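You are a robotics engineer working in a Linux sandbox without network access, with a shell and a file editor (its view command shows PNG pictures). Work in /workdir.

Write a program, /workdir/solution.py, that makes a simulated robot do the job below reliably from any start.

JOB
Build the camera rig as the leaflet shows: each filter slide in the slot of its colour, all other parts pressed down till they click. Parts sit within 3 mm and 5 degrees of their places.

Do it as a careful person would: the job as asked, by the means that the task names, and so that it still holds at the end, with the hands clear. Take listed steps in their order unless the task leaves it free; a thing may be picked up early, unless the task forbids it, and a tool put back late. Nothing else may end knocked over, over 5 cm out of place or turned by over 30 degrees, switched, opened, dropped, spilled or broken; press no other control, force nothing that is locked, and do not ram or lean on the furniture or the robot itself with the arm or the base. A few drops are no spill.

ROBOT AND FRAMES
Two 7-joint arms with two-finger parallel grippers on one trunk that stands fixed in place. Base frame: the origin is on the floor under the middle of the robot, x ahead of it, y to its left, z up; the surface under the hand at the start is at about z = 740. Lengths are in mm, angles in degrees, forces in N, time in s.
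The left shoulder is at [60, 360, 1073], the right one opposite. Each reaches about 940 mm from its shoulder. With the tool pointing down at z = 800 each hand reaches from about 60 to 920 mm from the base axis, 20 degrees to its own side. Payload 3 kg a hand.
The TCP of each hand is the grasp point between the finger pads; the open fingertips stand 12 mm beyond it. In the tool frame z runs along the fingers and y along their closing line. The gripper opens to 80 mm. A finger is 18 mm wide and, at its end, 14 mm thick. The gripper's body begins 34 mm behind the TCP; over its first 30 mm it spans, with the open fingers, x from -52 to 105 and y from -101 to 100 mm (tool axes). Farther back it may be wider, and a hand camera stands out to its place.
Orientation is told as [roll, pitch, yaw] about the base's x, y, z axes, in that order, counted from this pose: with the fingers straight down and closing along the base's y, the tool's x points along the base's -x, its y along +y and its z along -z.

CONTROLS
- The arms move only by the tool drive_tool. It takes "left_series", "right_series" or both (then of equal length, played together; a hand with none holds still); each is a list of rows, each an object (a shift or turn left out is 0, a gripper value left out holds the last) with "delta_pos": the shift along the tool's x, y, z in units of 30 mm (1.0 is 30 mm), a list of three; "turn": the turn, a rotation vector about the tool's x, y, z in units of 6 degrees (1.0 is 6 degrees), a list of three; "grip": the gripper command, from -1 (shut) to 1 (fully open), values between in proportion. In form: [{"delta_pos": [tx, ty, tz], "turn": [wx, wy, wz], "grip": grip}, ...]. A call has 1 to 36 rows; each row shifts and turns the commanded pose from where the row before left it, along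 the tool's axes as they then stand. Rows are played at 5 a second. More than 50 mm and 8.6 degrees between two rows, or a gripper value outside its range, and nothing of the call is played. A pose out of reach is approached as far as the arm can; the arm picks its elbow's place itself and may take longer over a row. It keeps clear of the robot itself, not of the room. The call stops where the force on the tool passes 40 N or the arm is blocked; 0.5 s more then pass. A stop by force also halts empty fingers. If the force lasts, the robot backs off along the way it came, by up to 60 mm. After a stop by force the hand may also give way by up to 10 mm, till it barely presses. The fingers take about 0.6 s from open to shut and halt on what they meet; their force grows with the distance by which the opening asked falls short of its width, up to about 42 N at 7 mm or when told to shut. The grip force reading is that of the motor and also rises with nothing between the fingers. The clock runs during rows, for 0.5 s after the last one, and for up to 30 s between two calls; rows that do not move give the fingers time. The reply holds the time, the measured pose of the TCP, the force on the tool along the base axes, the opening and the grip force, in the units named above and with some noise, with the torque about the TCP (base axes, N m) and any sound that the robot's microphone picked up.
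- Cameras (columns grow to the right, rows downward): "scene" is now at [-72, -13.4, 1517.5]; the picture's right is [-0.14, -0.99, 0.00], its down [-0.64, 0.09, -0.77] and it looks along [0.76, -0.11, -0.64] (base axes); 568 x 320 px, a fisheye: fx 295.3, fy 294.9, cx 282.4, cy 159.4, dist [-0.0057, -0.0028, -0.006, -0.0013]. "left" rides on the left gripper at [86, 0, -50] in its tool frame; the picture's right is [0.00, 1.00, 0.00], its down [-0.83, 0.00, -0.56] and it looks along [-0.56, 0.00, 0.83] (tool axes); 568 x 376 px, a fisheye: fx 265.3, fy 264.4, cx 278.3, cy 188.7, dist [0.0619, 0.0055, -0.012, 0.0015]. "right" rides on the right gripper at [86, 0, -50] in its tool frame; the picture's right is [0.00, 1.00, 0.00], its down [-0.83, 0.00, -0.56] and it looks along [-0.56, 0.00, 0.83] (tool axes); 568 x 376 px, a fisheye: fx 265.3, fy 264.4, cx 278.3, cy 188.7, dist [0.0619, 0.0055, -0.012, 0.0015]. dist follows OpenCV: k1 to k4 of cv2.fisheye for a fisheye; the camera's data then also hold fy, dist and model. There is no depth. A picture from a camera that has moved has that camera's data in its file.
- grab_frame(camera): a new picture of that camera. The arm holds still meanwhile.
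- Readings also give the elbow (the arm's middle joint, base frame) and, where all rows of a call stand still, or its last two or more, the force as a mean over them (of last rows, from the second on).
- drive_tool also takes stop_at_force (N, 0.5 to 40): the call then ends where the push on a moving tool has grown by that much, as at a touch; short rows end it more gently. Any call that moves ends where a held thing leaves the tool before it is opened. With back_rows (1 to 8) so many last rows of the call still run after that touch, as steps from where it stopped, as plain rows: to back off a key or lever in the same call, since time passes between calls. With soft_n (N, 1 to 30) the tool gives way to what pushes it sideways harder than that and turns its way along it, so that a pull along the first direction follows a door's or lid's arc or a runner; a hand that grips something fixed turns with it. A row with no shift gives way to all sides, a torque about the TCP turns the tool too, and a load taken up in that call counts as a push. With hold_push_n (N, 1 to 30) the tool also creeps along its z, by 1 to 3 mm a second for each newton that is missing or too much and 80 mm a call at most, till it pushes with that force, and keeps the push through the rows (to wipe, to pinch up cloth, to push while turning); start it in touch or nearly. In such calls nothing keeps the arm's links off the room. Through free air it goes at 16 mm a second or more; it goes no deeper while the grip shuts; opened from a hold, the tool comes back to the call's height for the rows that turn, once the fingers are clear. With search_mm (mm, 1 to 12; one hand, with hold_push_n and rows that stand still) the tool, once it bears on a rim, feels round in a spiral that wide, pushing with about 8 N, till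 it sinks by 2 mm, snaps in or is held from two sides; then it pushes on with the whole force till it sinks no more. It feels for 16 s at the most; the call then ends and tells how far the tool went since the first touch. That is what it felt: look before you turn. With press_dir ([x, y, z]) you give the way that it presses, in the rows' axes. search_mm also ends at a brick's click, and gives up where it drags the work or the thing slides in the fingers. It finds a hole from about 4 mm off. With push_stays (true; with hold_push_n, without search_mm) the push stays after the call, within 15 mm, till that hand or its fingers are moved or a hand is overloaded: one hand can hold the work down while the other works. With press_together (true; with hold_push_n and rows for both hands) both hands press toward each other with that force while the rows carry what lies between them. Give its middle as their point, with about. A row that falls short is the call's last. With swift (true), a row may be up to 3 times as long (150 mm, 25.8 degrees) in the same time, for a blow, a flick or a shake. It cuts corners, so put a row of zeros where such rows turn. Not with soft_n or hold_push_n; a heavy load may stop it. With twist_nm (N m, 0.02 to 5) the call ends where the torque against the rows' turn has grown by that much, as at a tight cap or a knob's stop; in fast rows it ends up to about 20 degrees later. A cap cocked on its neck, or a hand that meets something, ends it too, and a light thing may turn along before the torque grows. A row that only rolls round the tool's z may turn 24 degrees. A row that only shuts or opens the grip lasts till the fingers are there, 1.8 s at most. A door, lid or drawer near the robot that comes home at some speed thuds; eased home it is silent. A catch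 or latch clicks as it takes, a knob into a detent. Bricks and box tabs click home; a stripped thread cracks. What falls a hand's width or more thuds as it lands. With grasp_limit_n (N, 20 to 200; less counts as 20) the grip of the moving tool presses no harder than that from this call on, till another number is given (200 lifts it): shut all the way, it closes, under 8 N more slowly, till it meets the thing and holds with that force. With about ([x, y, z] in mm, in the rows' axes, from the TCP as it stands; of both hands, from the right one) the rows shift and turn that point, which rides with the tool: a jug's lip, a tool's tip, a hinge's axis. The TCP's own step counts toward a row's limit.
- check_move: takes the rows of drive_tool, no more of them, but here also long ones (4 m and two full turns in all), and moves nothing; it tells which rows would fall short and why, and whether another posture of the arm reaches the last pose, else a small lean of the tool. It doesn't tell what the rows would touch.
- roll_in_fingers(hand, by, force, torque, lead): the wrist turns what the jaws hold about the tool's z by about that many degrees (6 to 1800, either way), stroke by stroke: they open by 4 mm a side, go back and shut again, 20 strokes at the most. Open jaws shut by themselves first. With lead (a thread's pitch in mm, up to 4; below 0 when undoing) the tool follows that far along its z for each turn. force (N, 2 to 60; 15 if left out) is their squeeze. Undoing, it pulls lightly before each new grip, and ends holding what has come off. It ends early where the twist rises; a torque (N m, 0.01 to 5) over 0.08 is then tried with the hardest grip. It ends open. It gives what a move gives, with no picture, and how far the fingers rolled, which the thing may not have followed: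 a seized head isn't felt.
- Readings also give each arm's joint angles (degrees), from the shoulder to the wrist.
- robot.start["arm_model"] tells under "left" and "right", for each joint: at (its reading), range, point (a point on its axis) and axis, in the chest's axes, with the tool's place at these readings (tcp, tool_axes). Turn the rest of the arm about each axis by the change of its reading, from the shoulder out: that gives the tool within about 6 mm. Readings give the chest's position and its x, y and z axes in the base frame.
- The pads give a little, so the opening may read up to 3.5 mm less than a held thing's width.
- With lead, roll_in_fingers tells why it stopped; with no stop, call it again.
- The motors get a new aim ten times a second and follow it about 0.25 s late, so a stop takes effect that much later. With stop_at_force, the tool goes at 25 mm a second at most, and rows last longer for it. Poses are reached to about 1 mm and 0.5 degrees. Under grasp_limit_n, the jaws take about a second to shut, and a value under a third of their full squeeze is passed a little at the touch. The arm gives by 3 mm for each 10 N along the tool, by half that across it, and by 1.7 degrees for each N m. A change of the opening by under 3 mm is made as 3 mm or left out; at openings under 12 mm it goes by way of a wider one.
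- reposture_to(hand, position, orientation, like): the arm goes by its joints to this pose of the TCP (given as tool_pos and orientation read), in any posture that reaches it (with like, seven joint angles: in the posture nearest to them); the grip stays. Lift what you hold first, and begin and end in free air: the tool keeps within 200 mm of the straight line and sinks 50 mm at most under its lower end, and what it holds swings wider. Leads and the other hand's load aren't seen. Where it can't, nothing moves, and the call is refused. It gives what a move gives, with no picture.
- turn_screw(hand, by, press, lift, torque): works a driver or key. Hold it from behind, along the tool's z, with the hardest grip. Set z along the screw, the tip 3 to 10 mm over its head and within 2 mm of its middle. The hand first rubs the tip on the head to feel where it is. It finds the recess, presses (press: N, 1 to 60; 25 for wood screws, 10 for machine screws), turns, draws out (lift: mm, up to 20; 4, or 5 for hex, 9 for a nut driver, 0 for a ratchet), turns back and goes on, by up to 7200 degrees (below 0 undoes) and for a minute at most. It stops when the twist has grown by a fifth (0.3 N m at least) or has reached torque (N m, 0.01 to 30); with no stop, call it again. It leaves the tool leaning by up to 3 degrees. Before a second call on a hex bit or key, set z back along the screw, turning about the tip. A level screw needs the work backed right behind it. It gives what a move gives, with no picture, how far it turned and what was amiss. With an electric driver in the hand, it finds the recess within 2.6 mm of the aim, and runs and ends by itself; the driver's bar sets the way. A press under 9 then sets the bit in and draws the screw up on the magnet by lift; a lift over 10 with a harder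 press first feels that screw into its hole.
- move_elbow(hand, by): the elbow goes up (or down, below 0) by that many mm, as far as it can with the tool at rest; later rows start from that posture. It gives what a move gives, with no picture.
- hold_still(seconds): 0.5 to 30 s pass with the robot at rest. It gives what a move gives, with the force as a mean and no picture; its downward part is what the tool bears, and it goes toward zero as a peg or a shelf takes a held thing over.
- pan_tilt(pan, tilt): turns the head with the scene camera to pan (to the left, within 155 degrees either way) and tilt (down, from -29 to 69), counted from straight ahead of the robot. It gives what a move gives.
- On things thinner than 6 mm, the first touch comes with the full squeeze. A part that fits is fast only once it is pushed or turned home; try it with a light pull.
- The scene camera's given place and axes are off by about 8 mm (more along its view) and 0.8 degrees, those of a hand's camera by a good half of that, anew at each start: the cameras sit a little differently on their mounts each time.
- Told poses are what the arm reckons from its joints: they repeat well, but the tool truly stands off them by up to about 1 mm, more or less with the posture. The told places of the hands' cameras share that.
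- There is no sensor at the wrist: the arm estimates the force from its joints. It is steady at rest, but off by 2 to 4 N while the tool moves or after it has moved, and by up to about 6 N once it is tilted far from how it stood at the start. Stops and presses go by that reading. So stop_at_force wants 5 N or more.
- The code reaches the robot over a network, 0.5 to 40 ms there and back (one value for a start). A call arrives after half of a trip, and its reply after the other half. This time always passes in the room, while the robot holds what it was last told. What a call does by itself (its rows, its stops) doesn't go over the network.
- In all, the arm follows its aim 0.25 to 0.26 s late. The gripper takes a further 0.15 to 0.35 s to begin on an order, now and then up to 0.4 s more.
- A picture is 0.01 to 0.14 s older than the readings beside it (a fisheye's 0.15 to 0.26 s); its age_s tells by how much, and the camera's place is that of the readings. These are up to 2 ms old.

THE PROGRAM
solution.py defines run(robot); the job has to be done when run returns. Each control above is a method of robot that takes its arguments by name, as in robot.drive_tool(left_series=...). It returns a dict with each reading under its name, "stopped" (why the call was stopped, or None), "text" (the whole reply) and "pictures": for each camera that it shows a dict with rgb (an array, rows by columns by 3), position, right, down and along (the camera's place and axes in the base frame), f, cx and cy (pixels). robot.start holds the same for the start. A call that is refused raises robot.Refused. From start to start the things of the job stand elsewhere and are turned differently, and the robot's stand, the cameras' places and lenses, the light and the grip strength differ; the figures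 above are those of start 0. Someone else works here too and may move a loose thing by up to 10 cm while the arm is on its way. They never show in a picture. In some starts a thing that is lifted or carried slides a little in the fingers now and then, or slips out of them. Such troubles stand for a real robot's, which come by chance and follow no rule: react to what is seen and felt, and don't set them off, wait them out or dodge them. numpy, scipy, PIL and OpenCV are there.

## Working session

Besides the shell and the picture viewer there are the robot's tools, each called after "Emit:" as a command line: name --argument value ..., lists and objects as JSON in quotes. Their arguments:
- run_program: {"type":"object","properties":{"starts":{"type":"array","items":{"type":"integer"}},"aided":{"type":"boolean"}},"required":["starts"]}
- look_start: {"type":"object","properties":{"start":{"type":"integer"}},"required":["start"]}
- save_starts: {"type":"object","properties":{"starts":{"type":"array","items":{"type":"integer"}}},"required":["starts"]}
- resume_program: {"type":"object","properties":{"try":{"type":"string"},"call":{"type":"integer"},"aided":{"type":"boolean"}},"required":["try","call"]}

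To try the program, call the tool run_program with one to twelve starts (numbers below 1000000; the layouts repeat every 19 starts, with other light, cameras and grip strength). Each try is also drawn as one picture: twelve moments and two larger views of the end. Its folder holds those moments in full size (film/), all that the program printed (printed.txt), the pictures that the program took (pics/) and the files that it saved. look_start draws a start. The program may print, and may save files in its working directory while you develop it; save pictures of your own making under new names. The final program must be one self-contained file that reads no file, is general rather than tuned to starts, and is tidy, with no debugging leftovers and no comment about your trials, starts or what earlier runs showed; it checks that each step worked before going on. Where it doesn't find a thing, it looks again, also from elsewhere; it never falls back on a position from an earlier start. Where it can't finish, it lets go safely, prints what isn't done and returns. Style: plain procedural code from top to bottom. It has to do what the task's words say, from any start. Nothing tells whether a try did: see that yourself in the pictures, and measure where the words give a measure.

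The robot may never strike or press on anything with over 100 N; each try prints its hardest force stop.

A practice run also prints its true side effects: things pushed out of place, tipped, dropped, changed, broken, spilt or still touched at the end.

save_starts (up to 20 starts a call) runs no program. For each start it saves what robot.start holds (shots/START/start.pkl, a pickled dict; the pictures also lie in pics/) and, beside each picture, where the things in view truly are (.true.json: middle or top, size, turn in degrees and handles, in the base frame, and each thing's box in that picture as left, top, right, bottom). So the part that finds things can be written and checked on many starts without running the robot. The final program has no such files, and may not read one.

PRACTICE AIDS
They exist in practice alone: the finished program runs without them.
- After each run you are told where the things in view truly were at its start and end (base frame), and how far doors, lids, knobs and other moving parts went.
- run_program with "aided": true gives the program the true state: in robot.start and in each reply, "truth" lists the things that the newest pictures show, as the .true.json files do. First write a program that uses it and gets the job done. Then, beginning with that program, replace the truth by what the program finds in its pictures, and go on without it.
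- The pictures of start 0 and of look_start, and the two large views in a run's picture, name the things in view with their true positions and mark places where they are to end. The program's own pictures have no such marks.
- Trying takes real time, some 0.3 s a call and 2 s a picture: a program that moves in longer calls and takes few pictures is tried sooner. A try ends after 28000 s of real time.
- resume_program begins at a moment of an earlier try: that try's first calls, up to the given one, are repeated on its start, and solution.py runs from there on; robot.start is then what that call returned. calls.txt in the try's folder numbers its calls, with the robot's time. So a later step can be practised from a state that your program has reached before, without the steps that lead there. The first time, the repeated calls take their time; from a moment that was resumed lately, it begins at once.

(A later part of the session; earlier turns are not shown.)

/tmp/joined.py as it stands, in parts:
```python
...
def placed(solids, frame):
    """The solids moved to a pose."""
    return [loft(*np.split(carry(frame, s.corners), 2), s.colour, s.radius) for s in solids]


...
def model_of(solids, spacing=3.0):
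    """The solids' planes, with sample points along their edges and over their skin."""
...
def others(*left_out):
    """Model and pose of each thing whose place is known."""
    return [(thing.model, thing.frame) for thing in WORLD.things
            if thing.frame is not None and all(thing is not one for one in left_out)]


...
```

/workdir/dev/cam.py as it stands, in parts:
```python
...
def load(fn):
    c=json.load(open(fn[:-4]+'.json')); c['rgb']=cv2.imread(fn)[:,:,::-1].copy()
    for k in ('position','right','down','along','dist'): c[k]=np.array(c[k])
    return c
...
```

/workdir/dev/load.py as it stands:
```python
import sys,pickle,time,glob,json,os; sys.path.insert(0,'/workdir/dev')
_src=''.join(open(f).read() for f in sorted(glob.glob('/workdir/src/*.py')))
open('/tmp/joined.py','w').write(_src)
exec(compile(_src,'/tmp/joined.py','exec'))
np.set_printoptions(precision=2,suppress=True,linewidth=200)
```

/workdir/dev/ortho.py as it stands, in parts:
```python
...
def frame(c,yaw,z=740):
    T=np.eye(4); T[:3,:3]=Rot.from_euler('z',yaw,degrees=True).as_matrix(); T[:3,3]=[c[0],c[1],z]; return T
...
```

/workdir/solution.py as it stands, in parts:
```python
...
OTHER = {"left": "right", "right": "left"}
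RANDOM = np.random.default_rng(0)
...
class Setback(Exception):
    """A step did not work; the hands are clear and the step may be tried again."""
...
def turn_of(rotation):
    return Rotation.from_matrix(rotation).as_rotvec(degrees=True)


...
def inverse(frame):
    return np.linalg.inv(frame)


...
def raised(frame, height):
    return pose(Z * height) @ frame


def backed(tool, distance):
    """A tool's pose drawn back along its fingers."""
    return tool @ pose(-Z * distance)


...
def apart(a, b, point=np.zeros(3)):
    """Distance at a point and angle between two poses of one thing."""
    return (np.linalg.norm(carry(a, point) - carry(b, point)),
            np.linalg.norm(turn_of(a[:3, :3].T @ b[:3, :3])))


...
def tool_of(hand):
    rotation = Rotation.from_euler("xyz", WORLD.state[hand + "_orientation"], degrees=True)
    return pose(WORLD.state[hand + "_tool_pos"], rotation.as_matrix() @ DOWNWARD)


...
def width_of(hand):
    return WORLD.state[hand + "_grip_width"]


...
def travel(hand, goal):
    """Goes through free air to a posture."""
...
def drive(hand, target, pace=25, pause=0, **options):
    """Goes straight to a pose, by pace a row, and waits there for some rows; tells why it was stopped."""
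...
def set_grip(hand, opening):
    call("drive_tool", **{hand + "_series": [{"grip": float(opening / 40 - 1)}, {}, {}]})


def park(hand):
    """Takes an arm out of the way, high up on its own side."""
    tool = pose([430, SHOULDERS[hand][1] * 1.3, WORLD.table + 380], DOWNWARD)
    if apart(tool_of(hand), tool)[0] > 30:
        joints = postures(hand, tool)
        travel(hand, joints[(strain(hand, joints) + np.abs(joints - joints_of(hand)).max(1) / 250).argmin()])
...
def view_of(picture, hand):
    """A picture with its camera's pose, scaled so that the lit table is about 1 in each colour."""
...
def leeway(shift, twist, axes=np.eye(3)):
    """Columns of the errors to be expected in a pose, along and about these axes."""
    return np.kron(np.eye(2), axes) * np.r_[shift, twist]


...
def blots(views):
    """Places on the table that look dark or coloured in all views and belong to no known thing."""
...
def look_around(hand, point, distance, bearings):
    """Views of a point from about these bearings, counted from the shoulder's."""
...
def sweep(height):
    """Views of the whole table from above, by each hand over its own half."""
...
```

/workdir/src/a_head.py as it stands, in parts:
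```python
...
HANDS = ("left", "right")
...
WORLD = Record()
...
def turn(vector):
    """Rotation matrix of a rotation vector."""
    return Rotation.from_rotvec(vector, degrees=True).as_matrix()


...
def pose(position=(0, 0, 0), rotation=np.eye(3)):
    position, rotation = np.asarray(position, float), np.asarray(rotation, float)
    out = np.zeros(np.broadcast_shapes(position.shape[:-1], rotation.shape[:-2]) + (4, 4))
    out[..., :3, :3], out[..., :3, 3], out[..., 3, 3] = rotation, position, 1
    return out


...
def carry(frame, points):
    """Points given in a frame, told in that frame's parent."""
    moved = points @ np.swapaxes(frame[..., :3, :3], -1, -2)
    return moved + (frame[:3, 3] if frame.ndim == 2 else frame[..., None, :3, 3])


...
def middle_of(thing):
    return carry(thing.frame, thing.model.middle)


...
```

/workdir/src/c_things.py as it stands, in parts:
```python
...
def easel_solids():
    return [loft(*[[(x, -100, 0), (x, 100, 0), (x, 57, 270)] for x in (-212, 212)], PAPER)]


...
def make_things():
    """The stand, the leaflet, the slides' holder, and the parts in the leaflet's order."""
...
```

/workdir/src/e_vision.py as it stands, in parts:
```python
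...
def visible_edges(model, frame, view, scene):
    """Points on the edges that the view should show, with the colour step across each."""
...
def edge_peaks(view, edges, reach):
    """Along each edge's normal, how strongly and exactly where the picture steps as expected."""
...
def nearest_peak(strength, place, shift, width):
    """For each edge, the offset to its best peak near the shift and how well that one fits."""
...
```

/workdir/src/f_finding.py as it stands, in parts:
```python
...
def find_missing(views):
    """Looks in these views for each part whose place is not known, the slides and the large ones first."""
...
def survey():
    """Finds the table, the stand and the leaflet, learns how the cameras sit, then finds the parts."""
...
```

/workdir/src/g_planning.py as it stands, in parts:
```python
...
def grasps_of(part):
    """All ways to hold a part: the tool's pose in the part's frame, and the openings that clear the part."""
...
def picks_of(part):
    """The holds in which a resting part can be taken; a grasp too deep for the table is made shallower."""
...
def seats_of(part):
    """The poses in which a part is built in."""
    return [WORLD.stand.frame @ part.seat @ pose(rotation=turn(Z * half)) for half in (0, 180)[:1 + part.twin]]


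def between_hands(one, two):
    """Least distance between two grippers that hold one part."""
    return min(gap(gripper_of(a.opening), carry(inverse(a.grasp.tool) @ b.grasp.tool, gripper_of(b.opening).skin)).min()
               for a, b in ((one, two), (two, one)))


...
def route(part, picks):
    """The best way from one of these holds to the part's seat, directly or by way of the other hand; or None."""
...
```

```bash
cd /workdir && export OMP_NUM_THREADS=1 OPENBLAS_NUM_THREADS=1 && cat > src/i_run.py <<'E'


def prepare(robot):
    WORLD.robot, WORLD.state, WORLD.table = robot, robot.start, 740.0
    WORLD.held, WORLD.mounts = dict.fromkeys(HANDS), {hand: np.zeros(6) for hand in HANDS}
    WORLD.stand, WORLD.leaflet, WORLD.holder, WORLD.parts = make_things()
    WORLD.things = [WORLD.stand, WORLD.leaflet, WORLD.holder, *WORLD.parts]
E
cat > dev/common.py <<'E'
NAMES={'stand':'camera table stand','camera':'box camera','battery':'block battery','matte box':'matte box','blue slide':'blue filter slide','orange slide':'orange filter slide','handle':'carrying handle','monitor':'field monitor','holder':'slotted holder','leaflet':'leaflet'}
def overlay(v,things,s=2):
    im=(255*np.clip(v.smooth*0.85,0,1)**0.7*(0.6+0.4*v.valid[...,None])).astype(np.uint8)
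    im=cv2.resize(im,None,fx=s,fy=s,interpolation=cv2.INTER_CUBIC)
    for t in things:
        if t.frame is None: continue
        e=visible_edges(t.model,t.frame,v,others(t))
        if not len(e.pixels): continue
        _,q=nearest_peak(*edge_peaks(v,e,4),np.zeros(len(e.pixels)),1)
        for p,g in zip(e.pixels,q): cv2.circle(im,tuple(np.round(((p+.5)*s-.5)*16).astype(int)),10,(0,255,0) if g>0.4 else (255,0,0),-1,cv2.LINE_AA,4)
    return im[::-1,::-1]
def sheet(ims,cols,fn):
    ims=list(ims)
    while len(ims)%cols: ims.append(ims[0]*0)
    cv2.imwrite(fn,np.vstack([np.hstack(ims[i:i+cols]) for i in range(0,len(ims),cols)])[:,:,::-1])
def true_frame(t,T):
    tr=T[NAMES[t.name]]; n=t.name
    R={'camera':turn(X*90),'battery':turn(Y*90),'matte box':turn(-Y*90) if tr['tilt']>45 else np.eye(3),'handle':turn(-Y*5)@turn(X*90),'monitor':turn(X*94)}.get(n,np.eye(3))
    if n=='leaflet': return pose([*tr['centre'][:2],740],turn(Z*tr['yaw']))
    return pose(tr['centre'],turn(Z*tr['yaw'])@R)@pose(-t.model.middle)
E
cat > dev/tplan.py <<'E'
exec(open('/workdir/dev/load.py').read()); exec(open('/workdir/dev/common.py').read())
for s in map(int,sys.argv[1:]):
    T={}
    for c in ['scene','left','right']:
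        for t in json.load(open(f'shots/{s}/pics/000_{c}.true.json'))['things']: T[t['name']]=t
    for f in glob.glob(f'runs/00[89]_start{s}/log.pkl'): T.update({t['name']:t for l in pickle.load(open(f,'rb')) for t in l[3]})
    prepare(Record(start=pickle.load(open(f'shots/{s}/start.pkl','rb'))))
    WORLD.outline=np.array([[-1,0,300],[1,0,-1000],[0,1,-520],[0,-1,-700.]])
    for t in WORLD.things: t.frame=true_frame(t,T) if NAMES[t.name] in T else None
    WORLD.leaflet.model=model_of(easel_solids(),8)
    print('==',s,'stand',WORLD.stand.frame[:2,3],T['camera table stand']['yaw'],'' if WORLD.leaflet.frame is not None else 'no leaflet')
    for p in WORLD.parts:
        if p.frame is None: print('  ',p.name,'unseen')
        else:
            t0=time.time(); P=picks_of(p); t1=time.time(); r=route(p,P); t2=time.time()
            d=lambda h:'%s %s tilt %2.0f o%d c%.1f'%(h.hand[0],h.grasp.tool[:3,3].round(),np.degrees(np.arccos(-(h.frame@h.grasp.tool)[2,2].clip(-1,1))),h.opening,h.cost)
            print('   %-12s %3d/%3d %.1f+%.1fs'%(p.name,len(P),len(grasps_of(p)),t1-t0,t2-t1),*(['cost %.1f'%r.cost,d(r.pick),'->',d(r.setting)]+(['gap %.0f m %.1f'%(between_hands(r.pick,r.setting),r.meeting.cost),carry(r.meeting.frame,p.model.middle).round()] if r.meeting else []) if r else ['NO ROUTE',middle_of(p)]))
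        WORLD.stand.model=model_of(WORLD.stand.model.solids+placed(p.model.solids,p.seat),4); p.frame=None
E
(python3 dev/tplan.py 0 1 2 3 4 5 6 7 8 9 > /tmp/o1 2>&1 & python3 dev/tplan.py 10 11 12 13 14 15 16 17 18 > /tmp/o2 2>&1; wait; cat /tmp/o1 /tmp/o2)
```

```text
== 0 stand [554.   2.] 3.0 
   camera        18/ 92 0.6+0.7s cost 11.0 l [66.  0. 39.] tilt  0 o74 c3.2 -> r [-15.   0.  58.] tilt 15 o78 c1.6 gap 11 m 2.2 [ 520. -200.  863.]
   battery       22/202 0.3+0.5s cost 7.0 l [-6.  0. 57.] tilt 30 o74 c3.7 -> l [-6.  0. 57.] tilt 60 o74 c3.3
   matte box     31/144 0.9+0.7s cost 12.1 r [33. 25. 88.] tilt 30 o25 c3.2 -> l [  9. -14.  88.] tilt 15 o77 c3.0 gap 13 m 2.7 [520. 200. 928.]
   blue slide    18/ 60 0.3+0.2s cost 5.5 r [ 0.  0. 92.] tilt  0 o49 c2.1 -> r [ 0.  0. 92.] tilt  0 o49 c3.4
   orange slide  22/ 60 0.2+0.2s cost 5.4 r [ 0.  0. 92.] tilt  0 o49 c2.1 -> r [ 0.  0. 92.] tilt  0 o49 c3.3
   handle        14/145 0.5+0.5s cost 11.8 r [16.  8. 24.] tilt 10 o71 c3.1 -> l [-9.  0. 37.] tilt 30 o44 c1.6 gap 6 m 2.7 [560. 160. 914.]
   monitor       16/190 0.3+0.9s cost 11.3 r [35.  8. 42.] tilt 16 o69 c4.4 -> l [-10.   0.  58.] tilt 15 o38 c1.0 gap 12 m 2.6 [ 560. -160.  906.]
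== 1 stand [576. -51.] 162.0 
   camera        19/ 92 0.4+0.6s cost 10.6 l [66.  0. 39.] tilt  0 o74 c2.3 -> r [-15.   0.  58.] tilt  0 o78 c1.9 gap 9 m 2.9 [560. 160. 880.]
   battery       13/202 0.2+0.7s cost 8.7 l [ 0.  0. 14.] tilt  0 o74 c2.0 -> r [ 5.  0. 56.] tilt  0 o74 c1.1 gap 19 m 2.3 [560. 160. 892.]
   matte box     52/144 0.8+0.6s cost 11.8 r [ 35. -56.  35.] tilt 36 o24 c4.0 -> l [ 9. 14. 88.] tilt 15 o77 c2.5 gap 34 m 2.3 [480. 160. 914.]
   blue slide    18/ 60 0.2+0.2s cost 5.3 r [ 0.  0. 92.] tilt  0 o49 c2.2 -> r [ 0.  0. 92.] tilt  0 o49 c3.1
   orange slide  22/ 60 0.2+0.2s cost 5.3 r [ 0.  0. 92.] tilt  0 o49 c2.2 -> r [ 0.  0. 92.] tilt  0 o49 c3.1
   handle        24/145 0.3+0.7s cost 10.5 l [16.  8. 24.] tilt 10 o71 c1.8 -> r [-9.  0. 37.] tilt 30 o44 c1.6 gap 6 m 2.2 [480. 160. 959.]
   monitor       15/190 0.3+0.7s cost 11.7 r [-35.   8.  42.] tilt 16 o69 c4.8 -> l [10.  0. 58.] tilt 15 o38 c1.0 gap 12 m 2.0 [ 440. -160.  908.]
== 2 stand [545. -84.] 86.0 
   camera        13/ 92 0.5+0.7s cost 10.7 l [66.  0. 39.] tilt  0 o74 c2.8 -> r [-15.   0.  58.] tilt  0 o78 c1.5 gap 9 m 2.7 [680.   0. 892.]
   battery       11/202 0.3+0.7s cost 8.9 l [ 0.  0. 14.] tilt 15 o74 c2.3 -> r [-5.  0. 56.] tilt  0 o74 c1.0 gap 18 m 2.8 [720. 120. 888.]
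   matte box     28/144 0.7+1.2s cost 11.7 r [33. 25. 88.] tilt 30 o25 c3.1 -> l [  9. -14.  88.] tilt 15 o77 c2.5 gap 11 m 2.2 [720. 120. 855.]
   blue slide    15/ 60 0.2+0.2s cost 5.3 r [ 0.  0. 92.] tilt  0 o49 c2.1 -> r [ 0.  0. 92.] tilt  0 o49 c3.2
   orange slide  20/ 60 0.2+0.3s cost 5.3 r [ 0.  0. 92.] tilt  0 o49 c2.0 -> r [ 0.  0. 92.] tilt  0 o49 c3.2
   handle        18/145 0.4+0.6s cost 9.7 l [16.  8. 24.] tilt 10 o71 c1.1 -> r [-9.  0. 37.] tilt 30 o44 c1.4 gap 6 m 2.9 [520. 200. 982.]
   monitor        8/190 0.2+0.4s cost 12.0 r [-35.   8.  42.] tilt 16 o69 c4.8 -> l [10.  0. 58.] tilt 15 o38 c1.2 gap 12 m 2.4 [520. 160. 944.]
== 3 stand [606.  27.] 42.0 
   camera         9/ 92 0.3+0.5s cost 10.8 l [66.  0. 39.] tilt  0 o74 c2.7 -> r [-15.   0.  58.] tilt 15 o78 c1.6 gap 11 m 3.4 [520. 160. 949.]
   battery       20/202 0.2+0.6s cost 7.8 l [ 0.  0. 14.] tilt  0 o74 c1.3 -> r [ 0.  0. 56.] tilt  0 o74 c0.8 gap 19 m 2.3 [480. 120. 854.]
   matte box    101/144 1.0+0.8s cost 11.1 r [33. 25. 88.] tilt 30 o25 c2.1 -> l [  9. -14.  88.] tilt 15 o77 c3.0 gap 11 m 2.8 [ 480. -200.  945.]
   blue slide    22/ 60 0.3+0.3s cost 7.0 r [ 0.  0. 92.] tilt  0 o49 c2.0 -> r [ 0.  0. 92.] tilt  0 o49 c5.0
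   orange slide  22/ 60 0.2+0.2s cost 5.9 r [ 0.  0. 92.] tilt  0 o49 c1.9 -> r [ 0.  0. 92.] tilt  0 o49 c3.9
   handle         6/145 0.3+0.2s NO ROUTE [675. 233. 756.]
   monitor       20/190 0.3+1.1s cost 11.7 r [-35.   8.  42.] tilt 16 o69 c4.3 -> l [10.  0. 58.] tilt 15 o38 c1.4 gap 12 m 2.3 [440.  80. 956.]
== 4 stand [ 616. -196.] -171.0 
   camera        20/ 92 0.4+0.5s cost 10.8 l [66.  0. 39.] tilt  0 o74 c2.5 -> r [-15.   0.  58.] tilt 15 o78 c1.7 gap 11 m 3.5 [520.  40. 912.]
   battery       13/202 0.2+0.5s cost 8.5 l [ 0.  0. 14.] tilt  0 o74 c1.8 -> r [ 5.  0. 56.] tilt  0 o74 c1.1 gap 19 m 2.6 [560.  80. 854.]
   matte box     41/144 0.8+0.7s cost 11.1 r [33. 25. 88.] tilt 30 o25 c2.3 -> l [  9. -14.  88.] tilt 15 o77 c2.8 gap 11 m 2.5 [520. -40. 902.]
   blue slide    16/ 60 0.3+0.3s cost 5.1 r [ 0.  0. 92.] tilt  0 o49 c2.0 -> r [ 0.  0. 92.] tilt  0 o49 c3.1
   orange slide  22/ 60 0.3+0.3s cost 5.1 r [ 0.  0. 92.] tilt  0 o49 c2.1 -> r [ 0.  0. 92.] tilt  0 o49 c3.0
   handle        38/145 0.5+0.9s cost 10.5 l [16.  8. 24.] tilt 10 o71 c1.5 -> r [-9.  0. 37.] tilt 30 o44 c1.8 gap 6 m 2.8 [480.  40. 918.]
   monitor        6/190 0.2+0.2s NO ROUTE [ 882. -314.  751.]
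== 5 stand [545. -57.] 174.0 
   camera        14/ 92 0.5+0.9s cost 10.6 l [66.  0. 39.] tilt  0 o74 c2.3 -> r [-15.   0.  58.] tilt 15 o78 c2.1 gap 11 m 3.0 [480. 200. 892.]
   battery       30/202 0.4+1.1s cost 8.0 l [ 0.  0. 14.] tilt  0 o74 c1.3 -> r [ 5.  0. 56.] tilt  0 o74 c1.1 gap 19 m 2.3 [480. 160. 921.]
   matte box     50/144 0.6+0.6s cost 5.8 r [  9. -14.  88.] tilt 30 o77 c2.5 -> r [  9. -14.  88.] tilt 30 o77 c3.4
   blue slide    18/ 60 0.2+0.2s cost 5.2 r [ 0.  0. 92.] tilt  0 o49 c2.1 -> r [ 0.  0. 92.] tilt  0 o49 c3.0
   orange slide  22/ 60 0.2+0.3s cost 5.1 r [ 0.  0. 92.] tilt  0 o49 c2.1 -> r [ 0.  0. 92.] tilt  0 o49 c3.0
   handle        24/145 0.3+0.8s cost 10.6 l [16.  8. 24.] tilt 10 o71 c1.8 -> r [-9.  0. 37.] tilt 30 o44 c1.6 gap 6 m 2.5 [480. 120. 943.]
   monitor       14/190 0.3+0.5s cost 11.6 r [35.  8. 42.] tilt 16 o69 c4.5 -> l [-10.   0.  58.] tilt 15 o38 c1.2 gap 13 m 2.1 [600. 120. 869.]
== 6 stand [522. 258.] -137.0 
   camera         4/ 92 0.4+0.6s cost 14.7 l [86.  0. 39.] tilt  0 o74 c5.1 -> r [ 0.  0. 58.] tilt  0 o78 c3.5 gap 11 m 2.9 [600. 120. 894.]
   battery       22/202 0.3+0.3s cost 5.3 l [-5.  0. 56.] tilt 45 o74 c2.5 -> l [-5.  0. 56.] tilt 45 o74 c2.8
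   matte box    113/144 1.0+1.3s cost 10.8 r [ 33. -25.  88.] tilt 30 o25 c2.3 -> l [ 9. 14. 88.] tilt 15 o77 c2.5 gap 11 m 2.7 [520. -40. 859.]
   blue slide    24/ 60 0.3+0.3s cost 5.4 r [ 0.  0. 92.] tilt  0 o49 c2.1 -> r [ 0.  0. 92.] tilt  0 o49 c3.3
   orange slide  22/ 60 0.2+0.3s cost 5.4 r [ 0.  0. 92.] tilt  0 o49 c2.1 -> r [ 0.  0. 92.] tilt  0 o49 c3.4
   handle        36/145 0.3+0.6s cost 9.8 r [16.  8. 24.] tilt 10 o71 c1.3 -> l [-9.  0. 37.] tilt 30 o44 c1.3 gap 6 m 1.9 [560. -40. 879.]
   monitor       16/190 0.3+1.0s cost 12.0 r [-35.   8.  42.] tilt 16 o69 c4.8 -> l [10.  0. 58.] tilt 15 o38 c1.2 gap 12 m 1.7 [520. -40. 856.]
== 7 stand [531. -11.] 127.0 
   camera        19/ 92 0.4+0.7s cost 10.3 l [66.  0. 39.] tilt  0 o74 c2.3 -> r [-15.   0.  58.] tilt 15 o78 c1.9 gap 11 m 2.5 [640.  80. 906.]
   battery       18/202 0.3+1.2s cost 9.9 l [ 0.  0. 14.] tilt  0 o74 c3.2 -> r [ 0.  0. 56.] tilt  0 o74 c1.0 gap 19 m 2.8 [600. 200. 954.]
   matte box     49/144 1.0+1.1s cost 11.6 r [33. 25. 88.] tilt 30 o25 c3.2 -> l [  9. -14.  88.] tilt 15 o77 c2.3 gap 11 m 2.0 [600. 200. 885.]
   blue slide    18/ 60 0.2+0.2s cost 5.5 r [ 0.  0. 92.] tilt  0 o49 c2.2 -> r [ 0.  0. 92.] tilt  0 o49 c3.3
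   orange slide  22/ 60 0.2+0.3s cost 5.5 r [ 0.  0. 92.] tilt  0 o49 c2.2 -> r [ 0.  0. 92.] tilt  0 o49 c3.3
   handle        26/145 0.4+0.8s cost 10.7 l [16.  8. 24.] tilt 10 o71 c2.2 -> r [-9.  0. 37.] tilt 30 o44 c1.4 gap 6 m 2.3 [680.  80. 860.]
   monitor        8/190 0.2+0.4s cost 12.3 r [35.  8. 42.] tilt 16 o69 c5.3 -> l [-10.   0.  58.] tilt 15 o38 c1.0 gap 13 m 2.6 [720.  40. 900.]
== 8 stand [632.  -9.] -91.0 
   camera        10/ 92 0.3+0.7s cost 12.1 l [86.  0. 39.] tilt 15 o74 c4.1 -> r [-15.   0.  58.] tilt 15 o78 c2.1 gap 12 m 2.8 [ 480. -160.  914.]
   battery       32/202 0.4+0.7s cost 6.7 l [-5.  0. 56.] tilt 30 o74 c3.2 -> l [-5.  0. 56.] tilt 60 o74 c3.5
   matte box     92/144 0.9+1.1s cost 12.3 r [35. 56. 35.] tilt 39 o24 c3.7 -> l [  9. -14.  88.] tilt  0 o77 c3.0 gap 30 m 3.1 [480.  40. 877.]
   blue slide    18/ 60 0.2+0.2s cost 5.3 r [ 0.  0. 92.] tilt  0 o49 c2.0 -> r [ 0.  0. 92.] tilt  0 o49 c3.3
   orange slide  22/ 60 0.2+0.2s cost 5.2 r [ 0.  0. 92.] tilt  0 o49 c1.9 -> r [ 0.  0. 92.] tilt  0 o49 c3.3
   handle         1/145 0.3+0.2s NO ROUTE [758. -83. 756.]
   monitor       10/190 0.2+0.4s cost 12.6 r [-35.   8.  42.] tilt 16 o69 c5.3 -> l [10.  0. 58.] tilt 15 o38 c1.4 gap 13 m 2.6 [480.  40. 874.]
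== 9 stand [624. -23.] 117.0 
   camera        14/ 92 0.4+0.6s cost 10.7 l [66.  0. 39.] tilt  0 o74 c2.6 -> r [-15.   0.  58.] tilt  0 o78 c1.6 gap 9 m 3.2 [ 440. -120.  894.]
   battery       23/202 0.2+0.7s cost 8.4 l [ 0.  0. 14.] tilt  0 o74 c1.7 -> r [ 5.  0. 56.] tilt  0 o74 c1.1 gap 19 m 2.0 [ 520. -160.  948.]
   matte box    111/144 0.8+1.1s cost 10.7 r [33. 25. 88.] tilt 30 o25 c2.2 -> l [  9. -14.  88.] tilt 15 o77 c2.4 gap 11 m 2.8 [440. -80. 858.]
   blue slide    12/ 60 0.2+0.1s cost 5.9 r [ 0.  0. 92.] tilt  0 o49 c2.5 -> r [ 0.  0. 92.] tilt  0 o49 c3.4
   orange slide  14/ 60 0.2+0.2s cost 6.0 r [ 0.  0. 92.] tilt  0 o49 c2.7 -> r [ 0.  0. 92.] tilt  0 o49 c3.4
   handle         0/145 0.1+0.0s NO ROUTE [937. 316. 756.]
   monitor       11/190 0.3+0.4s cost 12.0 r [35.  8. 42.] tilt 16 o69 c4.6 -> l [-10.   0.  58.] tilt 15 o38 c1.5 gap 13 m 2.1 [440. 160. 891.]
== 10 stand [523. -61.] 159.0 
   camera         4/ 92 0.5+0.4s cost 11.5 l [66.  0. 39.] tilt  0 o74 c3.5 -> r [-15.   0.  58.] tilt 15 o78 c1.6 gap 11 m 3.2 [600.  80. 891.]
   battery        0/202 0.2+0.0s NO ROUTE [827.  65. 758.]
   matte box     72/144 0.8+0.5s cost 10.7 r [33. 25. 88.] tilt 30 o25 c2.0 -> l [  9. -14.  88.] tilt 15 o77 c2.7 gap 11 m 1.9 [520. 160. 880.]
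   blue slide    18/ 60 0.3+0.2s cost 5.3 r [ 0.  0. 92.] tilt  0 o49 c2.2 -> r [ 0.  0. 92.] tilt  0 o49 c3.1
   orange slide  22/ 60 0.2+0.2s cost 5.3 r [ 0.  0. 92.] tilt  0 o49 c2.1 -> r [ 0.  0. 92.] tilt  0 o49 c3.1
   handle        20/145 0.4+0.7s cost 10.4 l [16.  8. 24.] tilt 25 o71 c1.9 -> r [-9.  0. 37.] tilt 30 o44 c1.3 gap 6 m 2.7 [560. 160. 898.]
   monitor       15/190 0.3+0.6s cost 11.3 r [35.  8. 42.] tilt 16 o69 c4.3 -> l [-10.   0.  58.] tilt 15 o38 c1.1 gap 13 m 2.5 [600. 120. 908.]
== 11 stand [643.  -8.] -39.0 
   camera        10/ 92 0.4+0.6s cost 10.7 l [66.  0. 39.] tilt  0 o74 c2.6 -> r [-15.   0.  58.] tilt  0 o78 c1.8 gap 9 m 2.7 [ 600. -160.  937.]
   battery       42/202 0.4+1.2s cost 8.0 r [ 0.  0. 14.] tilt  0 o74 c1.5 -> l [ 0.  0. 56.] tilt  0 o74 c0.9 gap 19 m 2.1 [ 560. -120.  870.]
   matte box    122/144 1.0+0.6s cost 12.1 l [33. 25. 88.] tilt 30 o25 c3.0 -> r [  9. -14.  88.] tilt 15 o77 c2.6 gap 11 m 3.4 [ 480. -120.  892.]
   blue slide    16/ 60 0.2+0.2s cost 5.9 r [ 0.  0. 92.] tilt  0 o49 c2.4 -> r [ 0.  0. 92.] tilt  0 o49 c3.5
   orange slide  22/ 60 0.2+0.2s cost 5.9 r [ 0.  0. 92.] tilt  0 o49 c2.4 -> r [ 0.  0. 92.] tilt  0 o49 c3.5
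   handle        21/145 0.2+0.5s cost 10.0 l [16.  8. 24.] tilt 10 o71 c1.3 -> r [-9.  0. 37.] tilt 30 o44 c1.6 gap 6 m 2.8 [ 520. -160.  910.]
   monitor       16/190 0.2+0.7s cost 11.5 r [35.  8. 42.] tilt 16 o69 c4.2 -> l [ 0.  0. 58.] tilt 30 o38 c1.4 gap 13 m 2.4 [ 440. -120.  901.]
== 12 stand [529. -86.] -45.0 
   camera        12/ 92 0.4+0.6s cost 10.4 l [66.  0. 39.] tilt  0 o74 c2.6 -> r [-15.   0.  58.] tilt  0 o78 c1.5 gap 9 m 2.8 [600. 160. 863.]
   battery        2/202 0.2+0.5s NO ROUTE [834. 295. 758.]
   matte box     40/144 0.8+0.7s cost 4.3 r [  9. -14.  88.] tilt  0 o77 c1.9 -> r [  9. -14.  88.] tilt  0 o77 c2.4
   blue slide    23/ 60 0.3+0.3s cost 5.2 r [ 0.  0. 92.] tilt  0 o49 c2.0 -> r [ 0.  0. 92.] tilt  0 o49 c3.1
   orange slide  22/ 60 0.2+0.2s cost 5.1 r [ 0.  0. 92.] tilt  0 o49 c2.0 -> r [ 0.  0. 92.] tilt  0 o49 c3.1
   handle        36/145 0.3+0.8s cost 9.7 l [16.  8. 24.] tilt 10 o71 c1.2 -> r [-9.  0. 37.] tilt 30 o44 c1.4 gap 6 m 2.4 [560. 120. 926.]
   monitor       13/190 0.3+0.9s cost 12.0 r [-35.   8.  42.] tilt 16 o69 c4.4 -> l [10.  0. 58.] tilt 15 o38 c1.4 gap 13 m 3.3 [600.  40. 949.]
== 13 stand [667. -49.] -124.0 
   camera        10/ 92 0.4+0.4s cost 11.5 l [66.  0. 39.] tilt  0 o74 c2.8 -> r [-15.   0.  58.] tilt 15 o78 c2.2 gap 11 m 3.3 [520.  40. 896.]
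   battery       23/202 0.3+0.7s cost 8.7 l [ 0.  0. 14.] tilt  0 o74 c1.3 -> r [ 5.  0. 56.] tilt  0 o74 c1.8 gap 19 m 2.4 [520.  80. 935.]
   matte box      0/144 0.4+0.0s NO ROUTE [ 953. -269.  767.]
   blue slide     8/ 60 0.3+0.2s cost 5.4 r [ 0.  0. 92.] tilt  0 o49 c2.2 -> r [ 0.  0. 92.] tilt  0 o49 c3.1
   orange slide  14/ 60 0.3+0.2s cost 5.3 r [ 0.  0. 92.] tilt  0 o49 c2.2 -> r [ 0.  0. 92.] tilt  0 o49 c3.2
   handle        14/145 0.2+0.6s cost 15.7 l [11. 17. 24.] tilt 35 o71 c6.1 -> r [20.  0. 38.] tilt 45 o56 c2.3 gap 5 m 2.9 [480. -40. 946.]
   monitor        0/190 0.3+0.0s NO ROUTE [869. -93. 751.]
== 14 stand [594. 128.] -170.0 
   camera         9/ 92 0.3+0.4s cost 11.8 l [66.  0. 39.] tilt  0 o74 c2.9 -> r [-15.   0.  58.] tilt  0 o78 c2.6 gap 9 m 3.0 [ 480. -240.  935.]
   battery       11/202 0.2+0.2s NO ROUTE [828. 393. 758.]
   matte box    106/144 1.2+1.4s cost 11.0 r [ 33. -25.  88.] tilt 30 o25 c2.4 -> l [ 9. 14. 88.] tilt 15 o77 c2.3 gap 11 m 3.2 [600. -80. 902.]
   blue slide    18/ 60 0.2+0.3s cost 5.3 r [ 0.  0. 92.] tilt  0 o49 c2.1 -> r [ 0.  0. 92.] tilt  0 o49 c3.2
   orange slide  22/ 60 0.2+0.2s cost 5.3 r [ 0.  0. 92.] tilt  0 o49 c2.2 -> r [ 0.  0. 92.] tilt  0 o49 c3.2
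   handle        23/145 0.3+1.0s cost 13.0 r [16.  8. 24.] tilt 10 o71 c4.2 -> l [-9.  0. 37.] tilt 30 o44 c1.6 gap 6 m 1.8 [ 520. -120.  900.]
   monitor       14/190 0.3+0.8s cost 11.7 r [-35.   8.  42.] tilt 16 o69 c4.7 -> l [10.  0. 58.] tilt 15 o38 c1.0 gap 12 m 2.7 [440. -80. 929.]
== 15 stand [ 521. -174.] 40.0 no leaflet
   camera        13/ 92 0.5+0.6s cost 11.2 l [66.  0. 39.] tilt  0 o74 c3.0 -> r [-15.   0.  58.] tilt 15 o78 c2.0 gap 11 m 2.5 [440. -40. 859.]
   battery       23/202 0.3+0.9s cost 8.3 l [ 0.  0. 14.] tilt  0 o74 c1.3 -> r [ 5.  0. 56.] tilt  0 o74 c1.3 gap 19 m 1.9 [560.  80. 855.]
   matte box     53/144 0.8+0.9s cost 11.3 r [ 33. -25.  88.] tilt 30 o25 c2.8 -> l [ 9. 14. 88.] tilt 15 o77 c2.6 gap 13 m 2.5 [600.  80. 893.]
   blue slide    16/ 60 0.2+0.2s cost 5.2 r [ 0.  0. 92.] tilt  0 o49 c2.1 -> r [ 0.  0. 92.] tilt  0 o49 c3.1
   orange slide  22/ 60 0.2+0.3s cost 5.2 r [ 0.  0. 92.] tilt  0 o49 c2.1 -> r [ 0.  0. 92.] tilt  0 o49 c3.1
   handle        20/145 0.3+0.7s cost 12.3 l [16.  8. 24.] tilt 10 o71 c1.9 -> r [-9.  0. 37.] tilt 30 o44 c3.2 gap 6 m 2.4 [480.  80. 979.]
   monitor        2/190 0.3+0.5s cost 14.2 r [-34.   6.  42.] tilt  4 o69 c4.9 -> l [10.  0. 58.] tilt 30 o38 c2.0 gap 5 m 2.2 [600.  80. 971.]
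== 16 stand [517.  -2.] -153.0 no leaflet
   camera        20/ 92 0.5+0.5s cost 11.9 r [66.  0. 39.] tilt  0 o74 c4.2 -> l [-15.   0.  58.] tilt 15 o78 c1.7 gap 11 m 2.0 [480. 200. 959.]
   battery       22/202 0.3+0.4s cost 5.8 l [-5.  0. 56.] tilt 45 o74 c2.5 -> l [-5.  0. 56.] tilt 45 o74 c3.3
   matte box     36/144 0.7+1.1s cost 10.8 r [ 33. -25.  88.] tilt 30 o25 c2.3 -> l [ 9. 14. 88.] tilt 15 o77 c2.4 gap 11 m 2.1 [520. 200. 879.]
   blue slide    18/ 60 0.2+0.2s cost 5.3 r [ 0.  0. 92.] tilt  0 o49 c2.2 -> r [ 0.  0. 92.] tilt  0 o49 c3.1
   orange slide  22/ 60 0.3+0.3s cost 5.2 r [ 0.  0. 92.] tilt  0 o49 c2.2 -> r [ 0.  0. 92.] tilt  0 o49 c3.0
   handle        14/145 0.3+0.7s cost 16.8 l [11. 17. 24.] tilt 35 o71 c7.1 -> r [20.  0. 38.] tilt 45 o56 c2.4 gap 5 m 2.2 [520. 200. 959.]
   monitor       11/190 0.4+0.7s cost 12.0 r [35.  8. 42.] tilt 16 o69 c5.0 -> l [-10.   0.  58.] tilt 15 o38 c1.1 gap 13 m 2.4 [520. 200. 997.]
== 17 stand [535. -40.] 8.0 
   camera        10/ 92 0.4+0.5s cost 10.7 l [66.  0. 39.] tilt  0 o74 c3.1 -> r [-15.   0.  58.] tilt 15 o78 c1.5 gap 11 m 2.5 [600. 120. 899.]
   battery       32/202 0.4+0.9s cost 7.2 l [-6.  0. 57.] tilt 30 o74 c3.6 -> l [-6.  0. 57.] tilt 60 o74 c3.5
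   matte box     57/144 0.7+0.9s cost 11.5 r [33. 25. 88.] tilt 30 o25 c2.4 -> l [  9. -14.  88.] tilt 15 o77 c3.1 gap 11 m 2.1 [560. 160. 900.]
   blue slide    16/ 60 0.2+0.2s cost 5.4 r [ 0.  0. 92.] tilt  0 o49 c2.0 -> r [ 0.  0. 92.] tilt  0 o49 c3.3
   orange slide  14/ 60 0.2+0.2s cost 5.4 r [ 0.  0. 92.] tilt  0 o49 c2.1 -> r [ 0.  0. 92.] tilt  0 o49 c3.3
   handle        22/145 0.3+0.7s cost 9.8 l [16.  8. 24.] tilt 10 o71 c1.0 -> r [-9.  0. 37.] tilt 30 o44 c1.7 gap 6 m 2.2 [480. 160. 953.]
   monitor       16/190 0.3+0.8s cost 11.5 r [-35.   8.  42.] tilt 16 o69 c4.5 -> l [10.  0. 58.] tilt 15 o38 c1.1 gap 13 m 2.9 [600. 160. 960.]
== 18 stand [633.  44.] -16.0 
   camera        13/ 92 0.4+0.6s cost 10.5 l [66.  0. 39.] tilt  0 o74 c2.4 -> r [-15.   0.  58.] tilt  0 o78 c1.8 gap 9 m 2.6 [ 520. -120.  908.]
   battery       11/202 0.2+0.6s cost 8.7 l [ 0.  0. 14.] tilt  0 o74 c1.9 -> r [ 0.  0. 56.] tilt  0 o74 c1.1 gap 19 m 2.9 [ 440. -160.  958.]
   matte box     84/144 0.7+0.8s cost 11.8 r [ 33. -25.  88.] tilt 30 o25 c2.2 -> l [ 9. 14. 88.] tilt 15 o77 c3.2 gap 11 m 3.4 [ 560. -120.  926.]
   blue slide    18/ 60 0.2+0.2s cost 6.2 r [ 0.  0. 92.] tilt  0 o49 c2.1 -> r [ 0.  0. 92.] tilt  0 o49 c4.1
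   orange slide  22/ 60 0.2+0.2s cost 5.9 r [ 0.  0. 92.] tilt  0 o49 c2.0 -> r [ 0.  0. 92.] tilt  0 o49 c3.9
   handle        10/145 0.3+0.4s NO ROUTE [ 699. -138.  756.]
   monitor       15/190 0.3+0.6s cost 11.3 r [35.  8. 42.] tilt 16 o69 c4.3 -> l [-10.   0.  58.] tilt 15 o38 c1.0 gap 12 m 2.3 [440. -80. 952.]
```

```bash
cd /workdir && cat > src/h_actions.py <<'E'


# ---------------------------------------------------------------- handling

def nearer_hand(point):
    return "left" if point[1] > 0 else "right"


def locate(thing):
    """Looks closely at a resting thing and settles its pose; if it has gone, searches the table."""
    for _ in range(3):
        if thing.frame is None:
            find_missing(sweep(RANDOM.uniform(400, 480)))
        if thing.frame is not None:
            point = middle_of(thing)
            hand = nearer_hand(point)
            park(OTHER[hand])
            views = look_around(hand, point, 230, (-45, 45))
            thing.frame = None
            if find(thing, views, [point]) or find(thing, views, blots(views)):
                if np.linalg.norm(middle_of(thing) - point) < 60:
                    return
    raise Setback(f"the {thing.name} is not to be seen")


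def track(thing, view, errors, pivot=None):
    """Refines a thing's pose by a view; tells whether it was still there."""
    frame, support = fit(thing, thing.frame, [view], errors, pivot)
    if support > 0.3:
        thing.frame = frame
    return support > 0.3


def check_grip(hand):
    """Raises if the part has left the fingers."""
    part = WORLD.held[hand]
    if width_of(hand) < max(part.grasp.width - 8, 0.3):
        WORLD.held[hand], part.frame = None, None
        raise Setback(f"the {part.name} has left the fingers")


def measure(hand, view):
    """Finds how the part sits in the fingers."""
    check_grip(hand)
    part, tool = WORLD.held[hand], tool_of(hand)
    if not any(track(part, view, leeway([2.5 * wide, 1.2, 2.5 * wide], [0.8, 4 * wide, 0.8], tool[:3, :3]), tool[:3, 3])
               for wide in (1, 2.5, 5)):
        raise Setback(f"the {part.name} cannot be made out in the fingers")
    part.grasp.tool = inverse(part.frame) @ tool


def close_in(part, hold, errors):
    """Comes along the fingers to a grasp, steering by pictures, and shuts the fingers on the part."""
    hand, grasp = hold.hand, hold.grasp
    for distance in (APPROACH, 45):
        drive(hand, backed(part.frame @ grasp.tool, distance), pause=2)
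        if not track(part, look(hand), errors):
            drive(hand, backed(tool_of(hand), APPROACH - distance))
            raise Setback(f"the {part.name} is not where it was")
    stopped = drive(hand, part.frame @ grasp.tool, pace=5, stop_at_force=10)
    if not stopped:
        set_grip(hand, 0)
    if stopped or not max(grasp.width - 5, 0.3) < width_of(hand) < grasp.width + 3:
        let_go(hand, hold.opening)
        raise Setback(f"the {hand} hand missed the {part.name}")
    part.grasp = Record(**{**vars(grasp), "tool": inverse(part.frame) @ tool_of(hand), "opening": hold.opening})
    WORLD.held[hand] = part


def let_go(hand, opening):
    """Opens the fingers and draws them back."""
    WORLD.held[hand] = None
    set_grip(hand, opening)
    drive(hand, backed(tool_of(hand), 25), pace=8)
    drive(hand, backed(tool_of(hand), APPROACH - 25), pause=2)


def pick_up(part, hold):
    hand = hold.hand
    park(OTHER[hand])
    set_grip(hand, hold.opening)
    travel(hand, hold.joints[0])
    close_in(part, hold, leeway([3, 3, 1], [0.4, 0.4, 2]))
    drive(hand, raised(tool_of(hand), 25), pace=6)
    drive(hand, raised(tool_of(hand), 45), pace=12, pause=2)
    measure(hand, look(hand))


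def hand_over(part, plan):
    giver, taker = plan.pick.hand, plan.setting.hand
    park(taker)
    travel(giver, plan.meeting.give)
    drive(giver, plan.meeting.frame @ part.grasp.tool, pause=2)
    measure(giver, look(giver))
    opening = part.grasp.opening
    set_grip(taker, plan.setting.opening)
    travel(taker, plan.meeting.take)
    close_in(part, plan.setting, leeway([2, 2, 2], [1, 1, 1]))
    let_go(giver, opening)
    park(giver)
    measure(taker, look(taker))


def aim(hand, part):
    """Measures part and rig in one picture; gives the tool's pose that seats the part."""
    view = look(hand)
    measure(hand, view)
    if not track(WORLD.stand, view, leeway([2, 2, 1], [0.2, 0.2, 0.6])):
        raise Setback("the stand is not where it was")
    return min(seats_of(part), key=lambda seat: apart(seat, part.frame)[1]) @ part.grasp.tool


def press(hand, force, rows, **options):
    """Pushes straight down with a force."""
    call("drive_tool", **{hand + "_series": [{}] * rows}, hold_push_n=force,
         press_dir=(-Z @ tool_of(hand)[:3, :3]).tolist(), **options)


def set_in(part, setting):
    """Lowers a held part into its socket and presses it home."""
    hand = setting.hand
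    park(OTHER[hand])
    travel(hand, setting.joints[2])
    home = setting.frame @ part.grasp.tool
    for height in (30, 6):
        drive(hand, raised(home, part.depth + height), pace=12, pause=2)
        home = aim(hand, part)
    drive(hand, raised(home, part.depth + 3), pause=1)
    drive(hand, raised(home, -2), pace=1.5, stop_at_force=8)
    height = tool_of(hand)[2, 3] - home[2, 3]
    print("height", height)
    if not part.slide:
        press(hand, 28, 12, **({"search_mm": 4} if height > part.depth - 2 else {}))
    print("height", tool_of(hand)[2, 3] - home[2, 3])
    let_go(hand, part.grasp.opening)
    track(part, look(hand), leeway([2, 2, 2], [1, 1, 1]))
    print("off", min(apart(seat, part.frame) for seat in seats_of(part)), inverse(WORLD.stand.frame) @ part.frame[:, 3])
    WORLD.stand.model = model_of(WORLD.stand.model.solids + placed(part.model.solids, part.seat), 4)
    part.built, part.frame = True, None


def build_in(part):
    locate(part)
    plan = route(part, picks_of(part))
    pick_up(part, plan.pick)
    hand = plan.pick.hand
    while True:
        plan = route(part, [Record(hand=hand, grasp=part.grasp, opening=part.grasp.opening, cost=0)])
        if not plan.meeting:
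            break
        hand_over(part, plan)
        hand = OTHER[hand]
    set_in(part, plan.setting)
E
cat >> src/i_run.py <<'E'


def run(robot):
    prepare(robot)
    survey()
    for part in WORLD.parts:
        build_in(part)
    for hand in HANDS:
        park(hand)
E
cat > dev/hook.py <<'E'


# ---- development hooks
import pickle, time, sys, traceback
np.set_printoptions(precision=1,suppress=True,linewidth=200)
IMS=[]; TRUTH={}; NCALL=[0]; VIEWS=[]
def _note(r):
    for t in r.get('truth') or []: TRUTH[t['name']]=t
_call=call
def call(method,**a):
    NCALL[0]+=1
    r=_call(method,**a); s=WORLD.state
    opts={k:v for k,v in a.items() if not k.endswith('series') and k not in('position','orientation','like','hand','press_dir')}
    hand=a.get('hand') or ('left' if 'left_series' in a else 'right')
    rows=a.get(hand+'_series',[{}])
    snd=[l for l in s['text'].split('\n') if not l.startswith(('left_','right_','clock','chest','head','truth'))]
    if opts or r or 'grip' in rows[0] or 'sound' in s['text']:
        print('   #%d t%.0f %s %s %s %s pos %s F %s w %.1f g %.0f | %s'%(NCALL[0],s['clock'],hand,method,opts,'grip' if 'grip' in rows[0] else '',np.array(s[hand+'_tool_pos']),np.array(s[hand+'_contact_force']),s[hand+'_grip_width'],s[hand+'_grasp_force'],' '.join(snd)[:400]))
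    return r
def look(hand):
    NCALL[0]+=1
    r=WORLD.robot.grab_frame(camera=hand); _note(r)
    v=view_of(r['pictures'][hand],hand); v.n=NCALL[0]
    return v
def _err(t,f=None):
    f=t.frame if f is None else f
    if f is None or NAMES[t.name] not in TRUTH: return ''
    tr=TRUTH[NAMES[t.name]]
    return 'err %s tilt %s'%(carry(f,t.model.middle if t.name!='stand' else np.array([0,0,24.5]))-tr['centre'],tr['tilt'])
_fit=fit; LAST=[None]
def fit(*a,**k):
    LAST[0]=_fit(*a,**k); return LAST[0]
_track=track
def track(thing,view,errors,pivot=None):
    f0=thing.frame; r=_track(thing,view,errors,pivot); f,s=LAST[0]
    print('   #%d track %s %s %.2f d %s %s %s'%(view.n,view.hand,thing.name,s,carry(f,thing.model.middle)-carry(f0,thing.model.middle),turn_of(f[:3,:3]@f0[:3,:3].T),_err(thing,f)))
    keep=thing.frame; thing.frame=f; im=overlay(view,[thing] if pivot is not None or thing.name!='stand' else [thing]+[p for p in WORLD.held.values() if p],1).copy(); thing.frame=keep
    cv2.putText(im,'%d %s %.2f'%(view.n,thing.name,s),(5,368),0,0.6,(255,255,0),2)
    if IMS and IMS[-1][0]==view.n: IMS.pop()
    IMS.append((view.n,im))
    return r
_find=find
def find(thing,views,places):
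    r=_find(thing,views,places); print('   #%d find %s %s %d places %s %s'%(NCALL[0],thing.name,r,len(places),middle_of(thing) if r else '',_err(thing) if r else '')); return r
_route=route
def route(part,picks):
    r=_route(part,picks)
    d=lambda h:'%s %s o%d c%.1f'%(h.hand,h.grasp.tool[:3,3].round(),h.opening,h.cost)
    print('   route',part.name,len(picks),*(['cost %.1f'%r.cost,d(r.pick),'->',d(r.setting),'tilt %.0f'%np.degrees(np.arccos(-r.setting.grasp.tool[2,2].clip(-1,1)))] if r else ['NONE'])); return r
_run=run
def run(robot):
    try: _run(robot)
    except BaseException: traceback.print_exc(file=sys.stdout)
    print('clock',WORLD.state['clock'],'calls',NCALL[0])
    for k in range(0,len(IMS),12): sheet([i for _,i in IMS[k:k+12]],3,'sheet%d.jpg'%(k//12))
E
cat > dev/mk.sh <<'E'
cd /workdir; cat src/*.py dev/common.py dev/hook.py $@ > solution.py; python3 -m py_compile solution.py
E
sh dev/mk.sh
```

```text
(no output)
```

Emit:
run_program --starts '[1]' --aided true

```text
start 1: the program ran to its end; ended at 318 s after 204 calls; force stops 1, the hardest at 42 N; side effects: rig matte box is still touched; picture: runs/010_start1/film.png
truly, at the start (base frame, mm): camera table stand middle [576.0, -51.0, 764.0], turned 162.0 degrees; orange filter slide middle [603.0, -423.0, 794.0], turned -108.0 degrees; blue filter slide middle [618.0, -378.0, 794.0], turned -108.0 degrees; box camera middle [591.0, 220.0, 768.0], turned 153.0 degrees; block battery middle [817.0, 343.0, 758.0], turned 33.0 degrees; matte box middle [592.0, -238.0, 767.0], turned -107.0 degrees; carrying handle middle [704.0, 103.0, 756.0], turned 9.0 degrees; field monitor middle [742.0, -414.0, 751.0], turned -109.0 degrees; slotted holder middle [611.0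, -401.0, 750.0], turned -108.0 degrees
truly, at the end (base frame, mm): camera table stand middle [576.0, -51.0, 764.0], turned 162.0 degrees; orange filter slide middle [603.0, -423.0, 794.0], turned -108.0 degrees; blue filter slide middle [618.0, -378.0, 794.0], turned -108.0 degrees; box camera middle [562.0, -46.0, 821.0], turned 162.0 degrees; block battery middle [674.0, -82.0, 811.0], turned 162.0 degrees; matte box middle [486.0, -21.0, 888.0], turned 163.0 degrees; carrying handle middle [704.0, 103.0, 756.0], turned 9.0 degrees; field monitor middle [742.0, -414.0, 751.0], turned -109.0 degrees; slotted holder middle [611.0, -401.0, 750.0], turned -108.0 degrees; leaflet middle [884.0, -73.0, 873.0], turned -85.0 degrees
1.1] w 2.2 g 31 | right joints allow a turn about the tool's z of: [60.0, -330.0]
   #180 track right matte box 0.48 d [ 0.   0.2 -0.7] [-0.   0.4 -0.2] err [-0.7  0.8  0.8] tilt 90
   route matte box 1 cost 7.8 right [ 36. -56.  35.] o24 c0.0 -> left [ 9. 14. 88.] o77 c2.5 tilt 0
   #185 track right matte box 0.39 d [-0.  -0.1  0.1] [ 0.1  0.1 -0. ] err [-0.6  0.3  0.7] tilt 49
   #186 t294 left drive_tool {} grip pos [ 430.1  467.8 1120.3] F [ 0.   0.4 -1.4] w 76.9 g 0 | left joints allow a turn about the tool's z of: [250.0, -190.0]
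   #189 track left matte box 0.40 d [ 0.7 -1.  -0.7] [-0.4 -0.3  0.2] err [ 0.  -0.6  0.1] tilt 49
   #191 track left matte box 0.42 d [ 0.6 -0.1 -0.4] [-0.2 -0.2  0.2] err [0.1 0.2 0.4] tilt 49
   #192 t301 left drive_tool {'stop_at_force': 10}  pos [570.  236.5 896.2] F [-1.8  1.5  0.2] w 76.9 g 0 | left joints allow a turn about the tool's z of: [170.0, -150.0]
   #193 t302 left drive_tool {} grip pos [569.9 236.5 896.1] F [-2.   1.4  0.2] w 54.7 g 31 | left joints allow a turn about the tool's z of: [170.0, -150.0]
   #194 t304 right drive_tool {} grip pos [516.7 161.4 891.8] F [-2.6 -2.4 -2. ] w 24.1 g 0 | right joints allow a turn about the tool's z of: [110.0, -310.0]
   #199 track left matte box 0.41 d [ 0.6  0.4 -0.3] [-0.3  0.1  0.1] err [-0.   0.3  0.8] tilt 49
   route matte box 1 cost 2.8 left [ 9. 15. 87.] o77 c0.0 -> left [ 9. 15. 87.] o77 c2.8 tilt 0
   #203 t318 left drive_tool {}  pos [451.8 -25.  907.1] F [ 1.9 -0.3 -3.3] w 37.9 g 6 | left joints allow a turn about the tool's z of: [180.0, -180.0] stops so far: 1, the hardest at 42 N stopped in row 3 (left hand): the force on the tool passed its limit at 42 N (the readings are from after the stop); the commanded pose is now the measured one
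Traceback (most recent call last):
  File "solution.py", line 1409, in run
    try: _run(robot)
         ~~~~^^^^^^^
  File "solution.py", line 1335, in run
    build_in(part)
    ~~~~~~~~^^^^^^
  File "solution.py", line 1321, in build_in
    set_in(part, plan.setting)
    ~~~~~~^^^^^^^^^^^^^^^^^^^^
  File "solution.py", line 1295, in set_in
    home = aim(hand, part)
  File "solution.py", line 1275, in aim
    measure(hand, view)
    ~~~~~~~^^^^^^^^^^^^
  File "solution.py", line 1212, in measure
    check_grip(hand)
    ~~~~~~~~~~^^^^^^
  File "solution.py", line 1207, in check_grip
    raise Setback(f"the {part.name} has left the fingers")
<run_path>.Setback: the matte box has left the fingers
clock 317.5 calls 204
```

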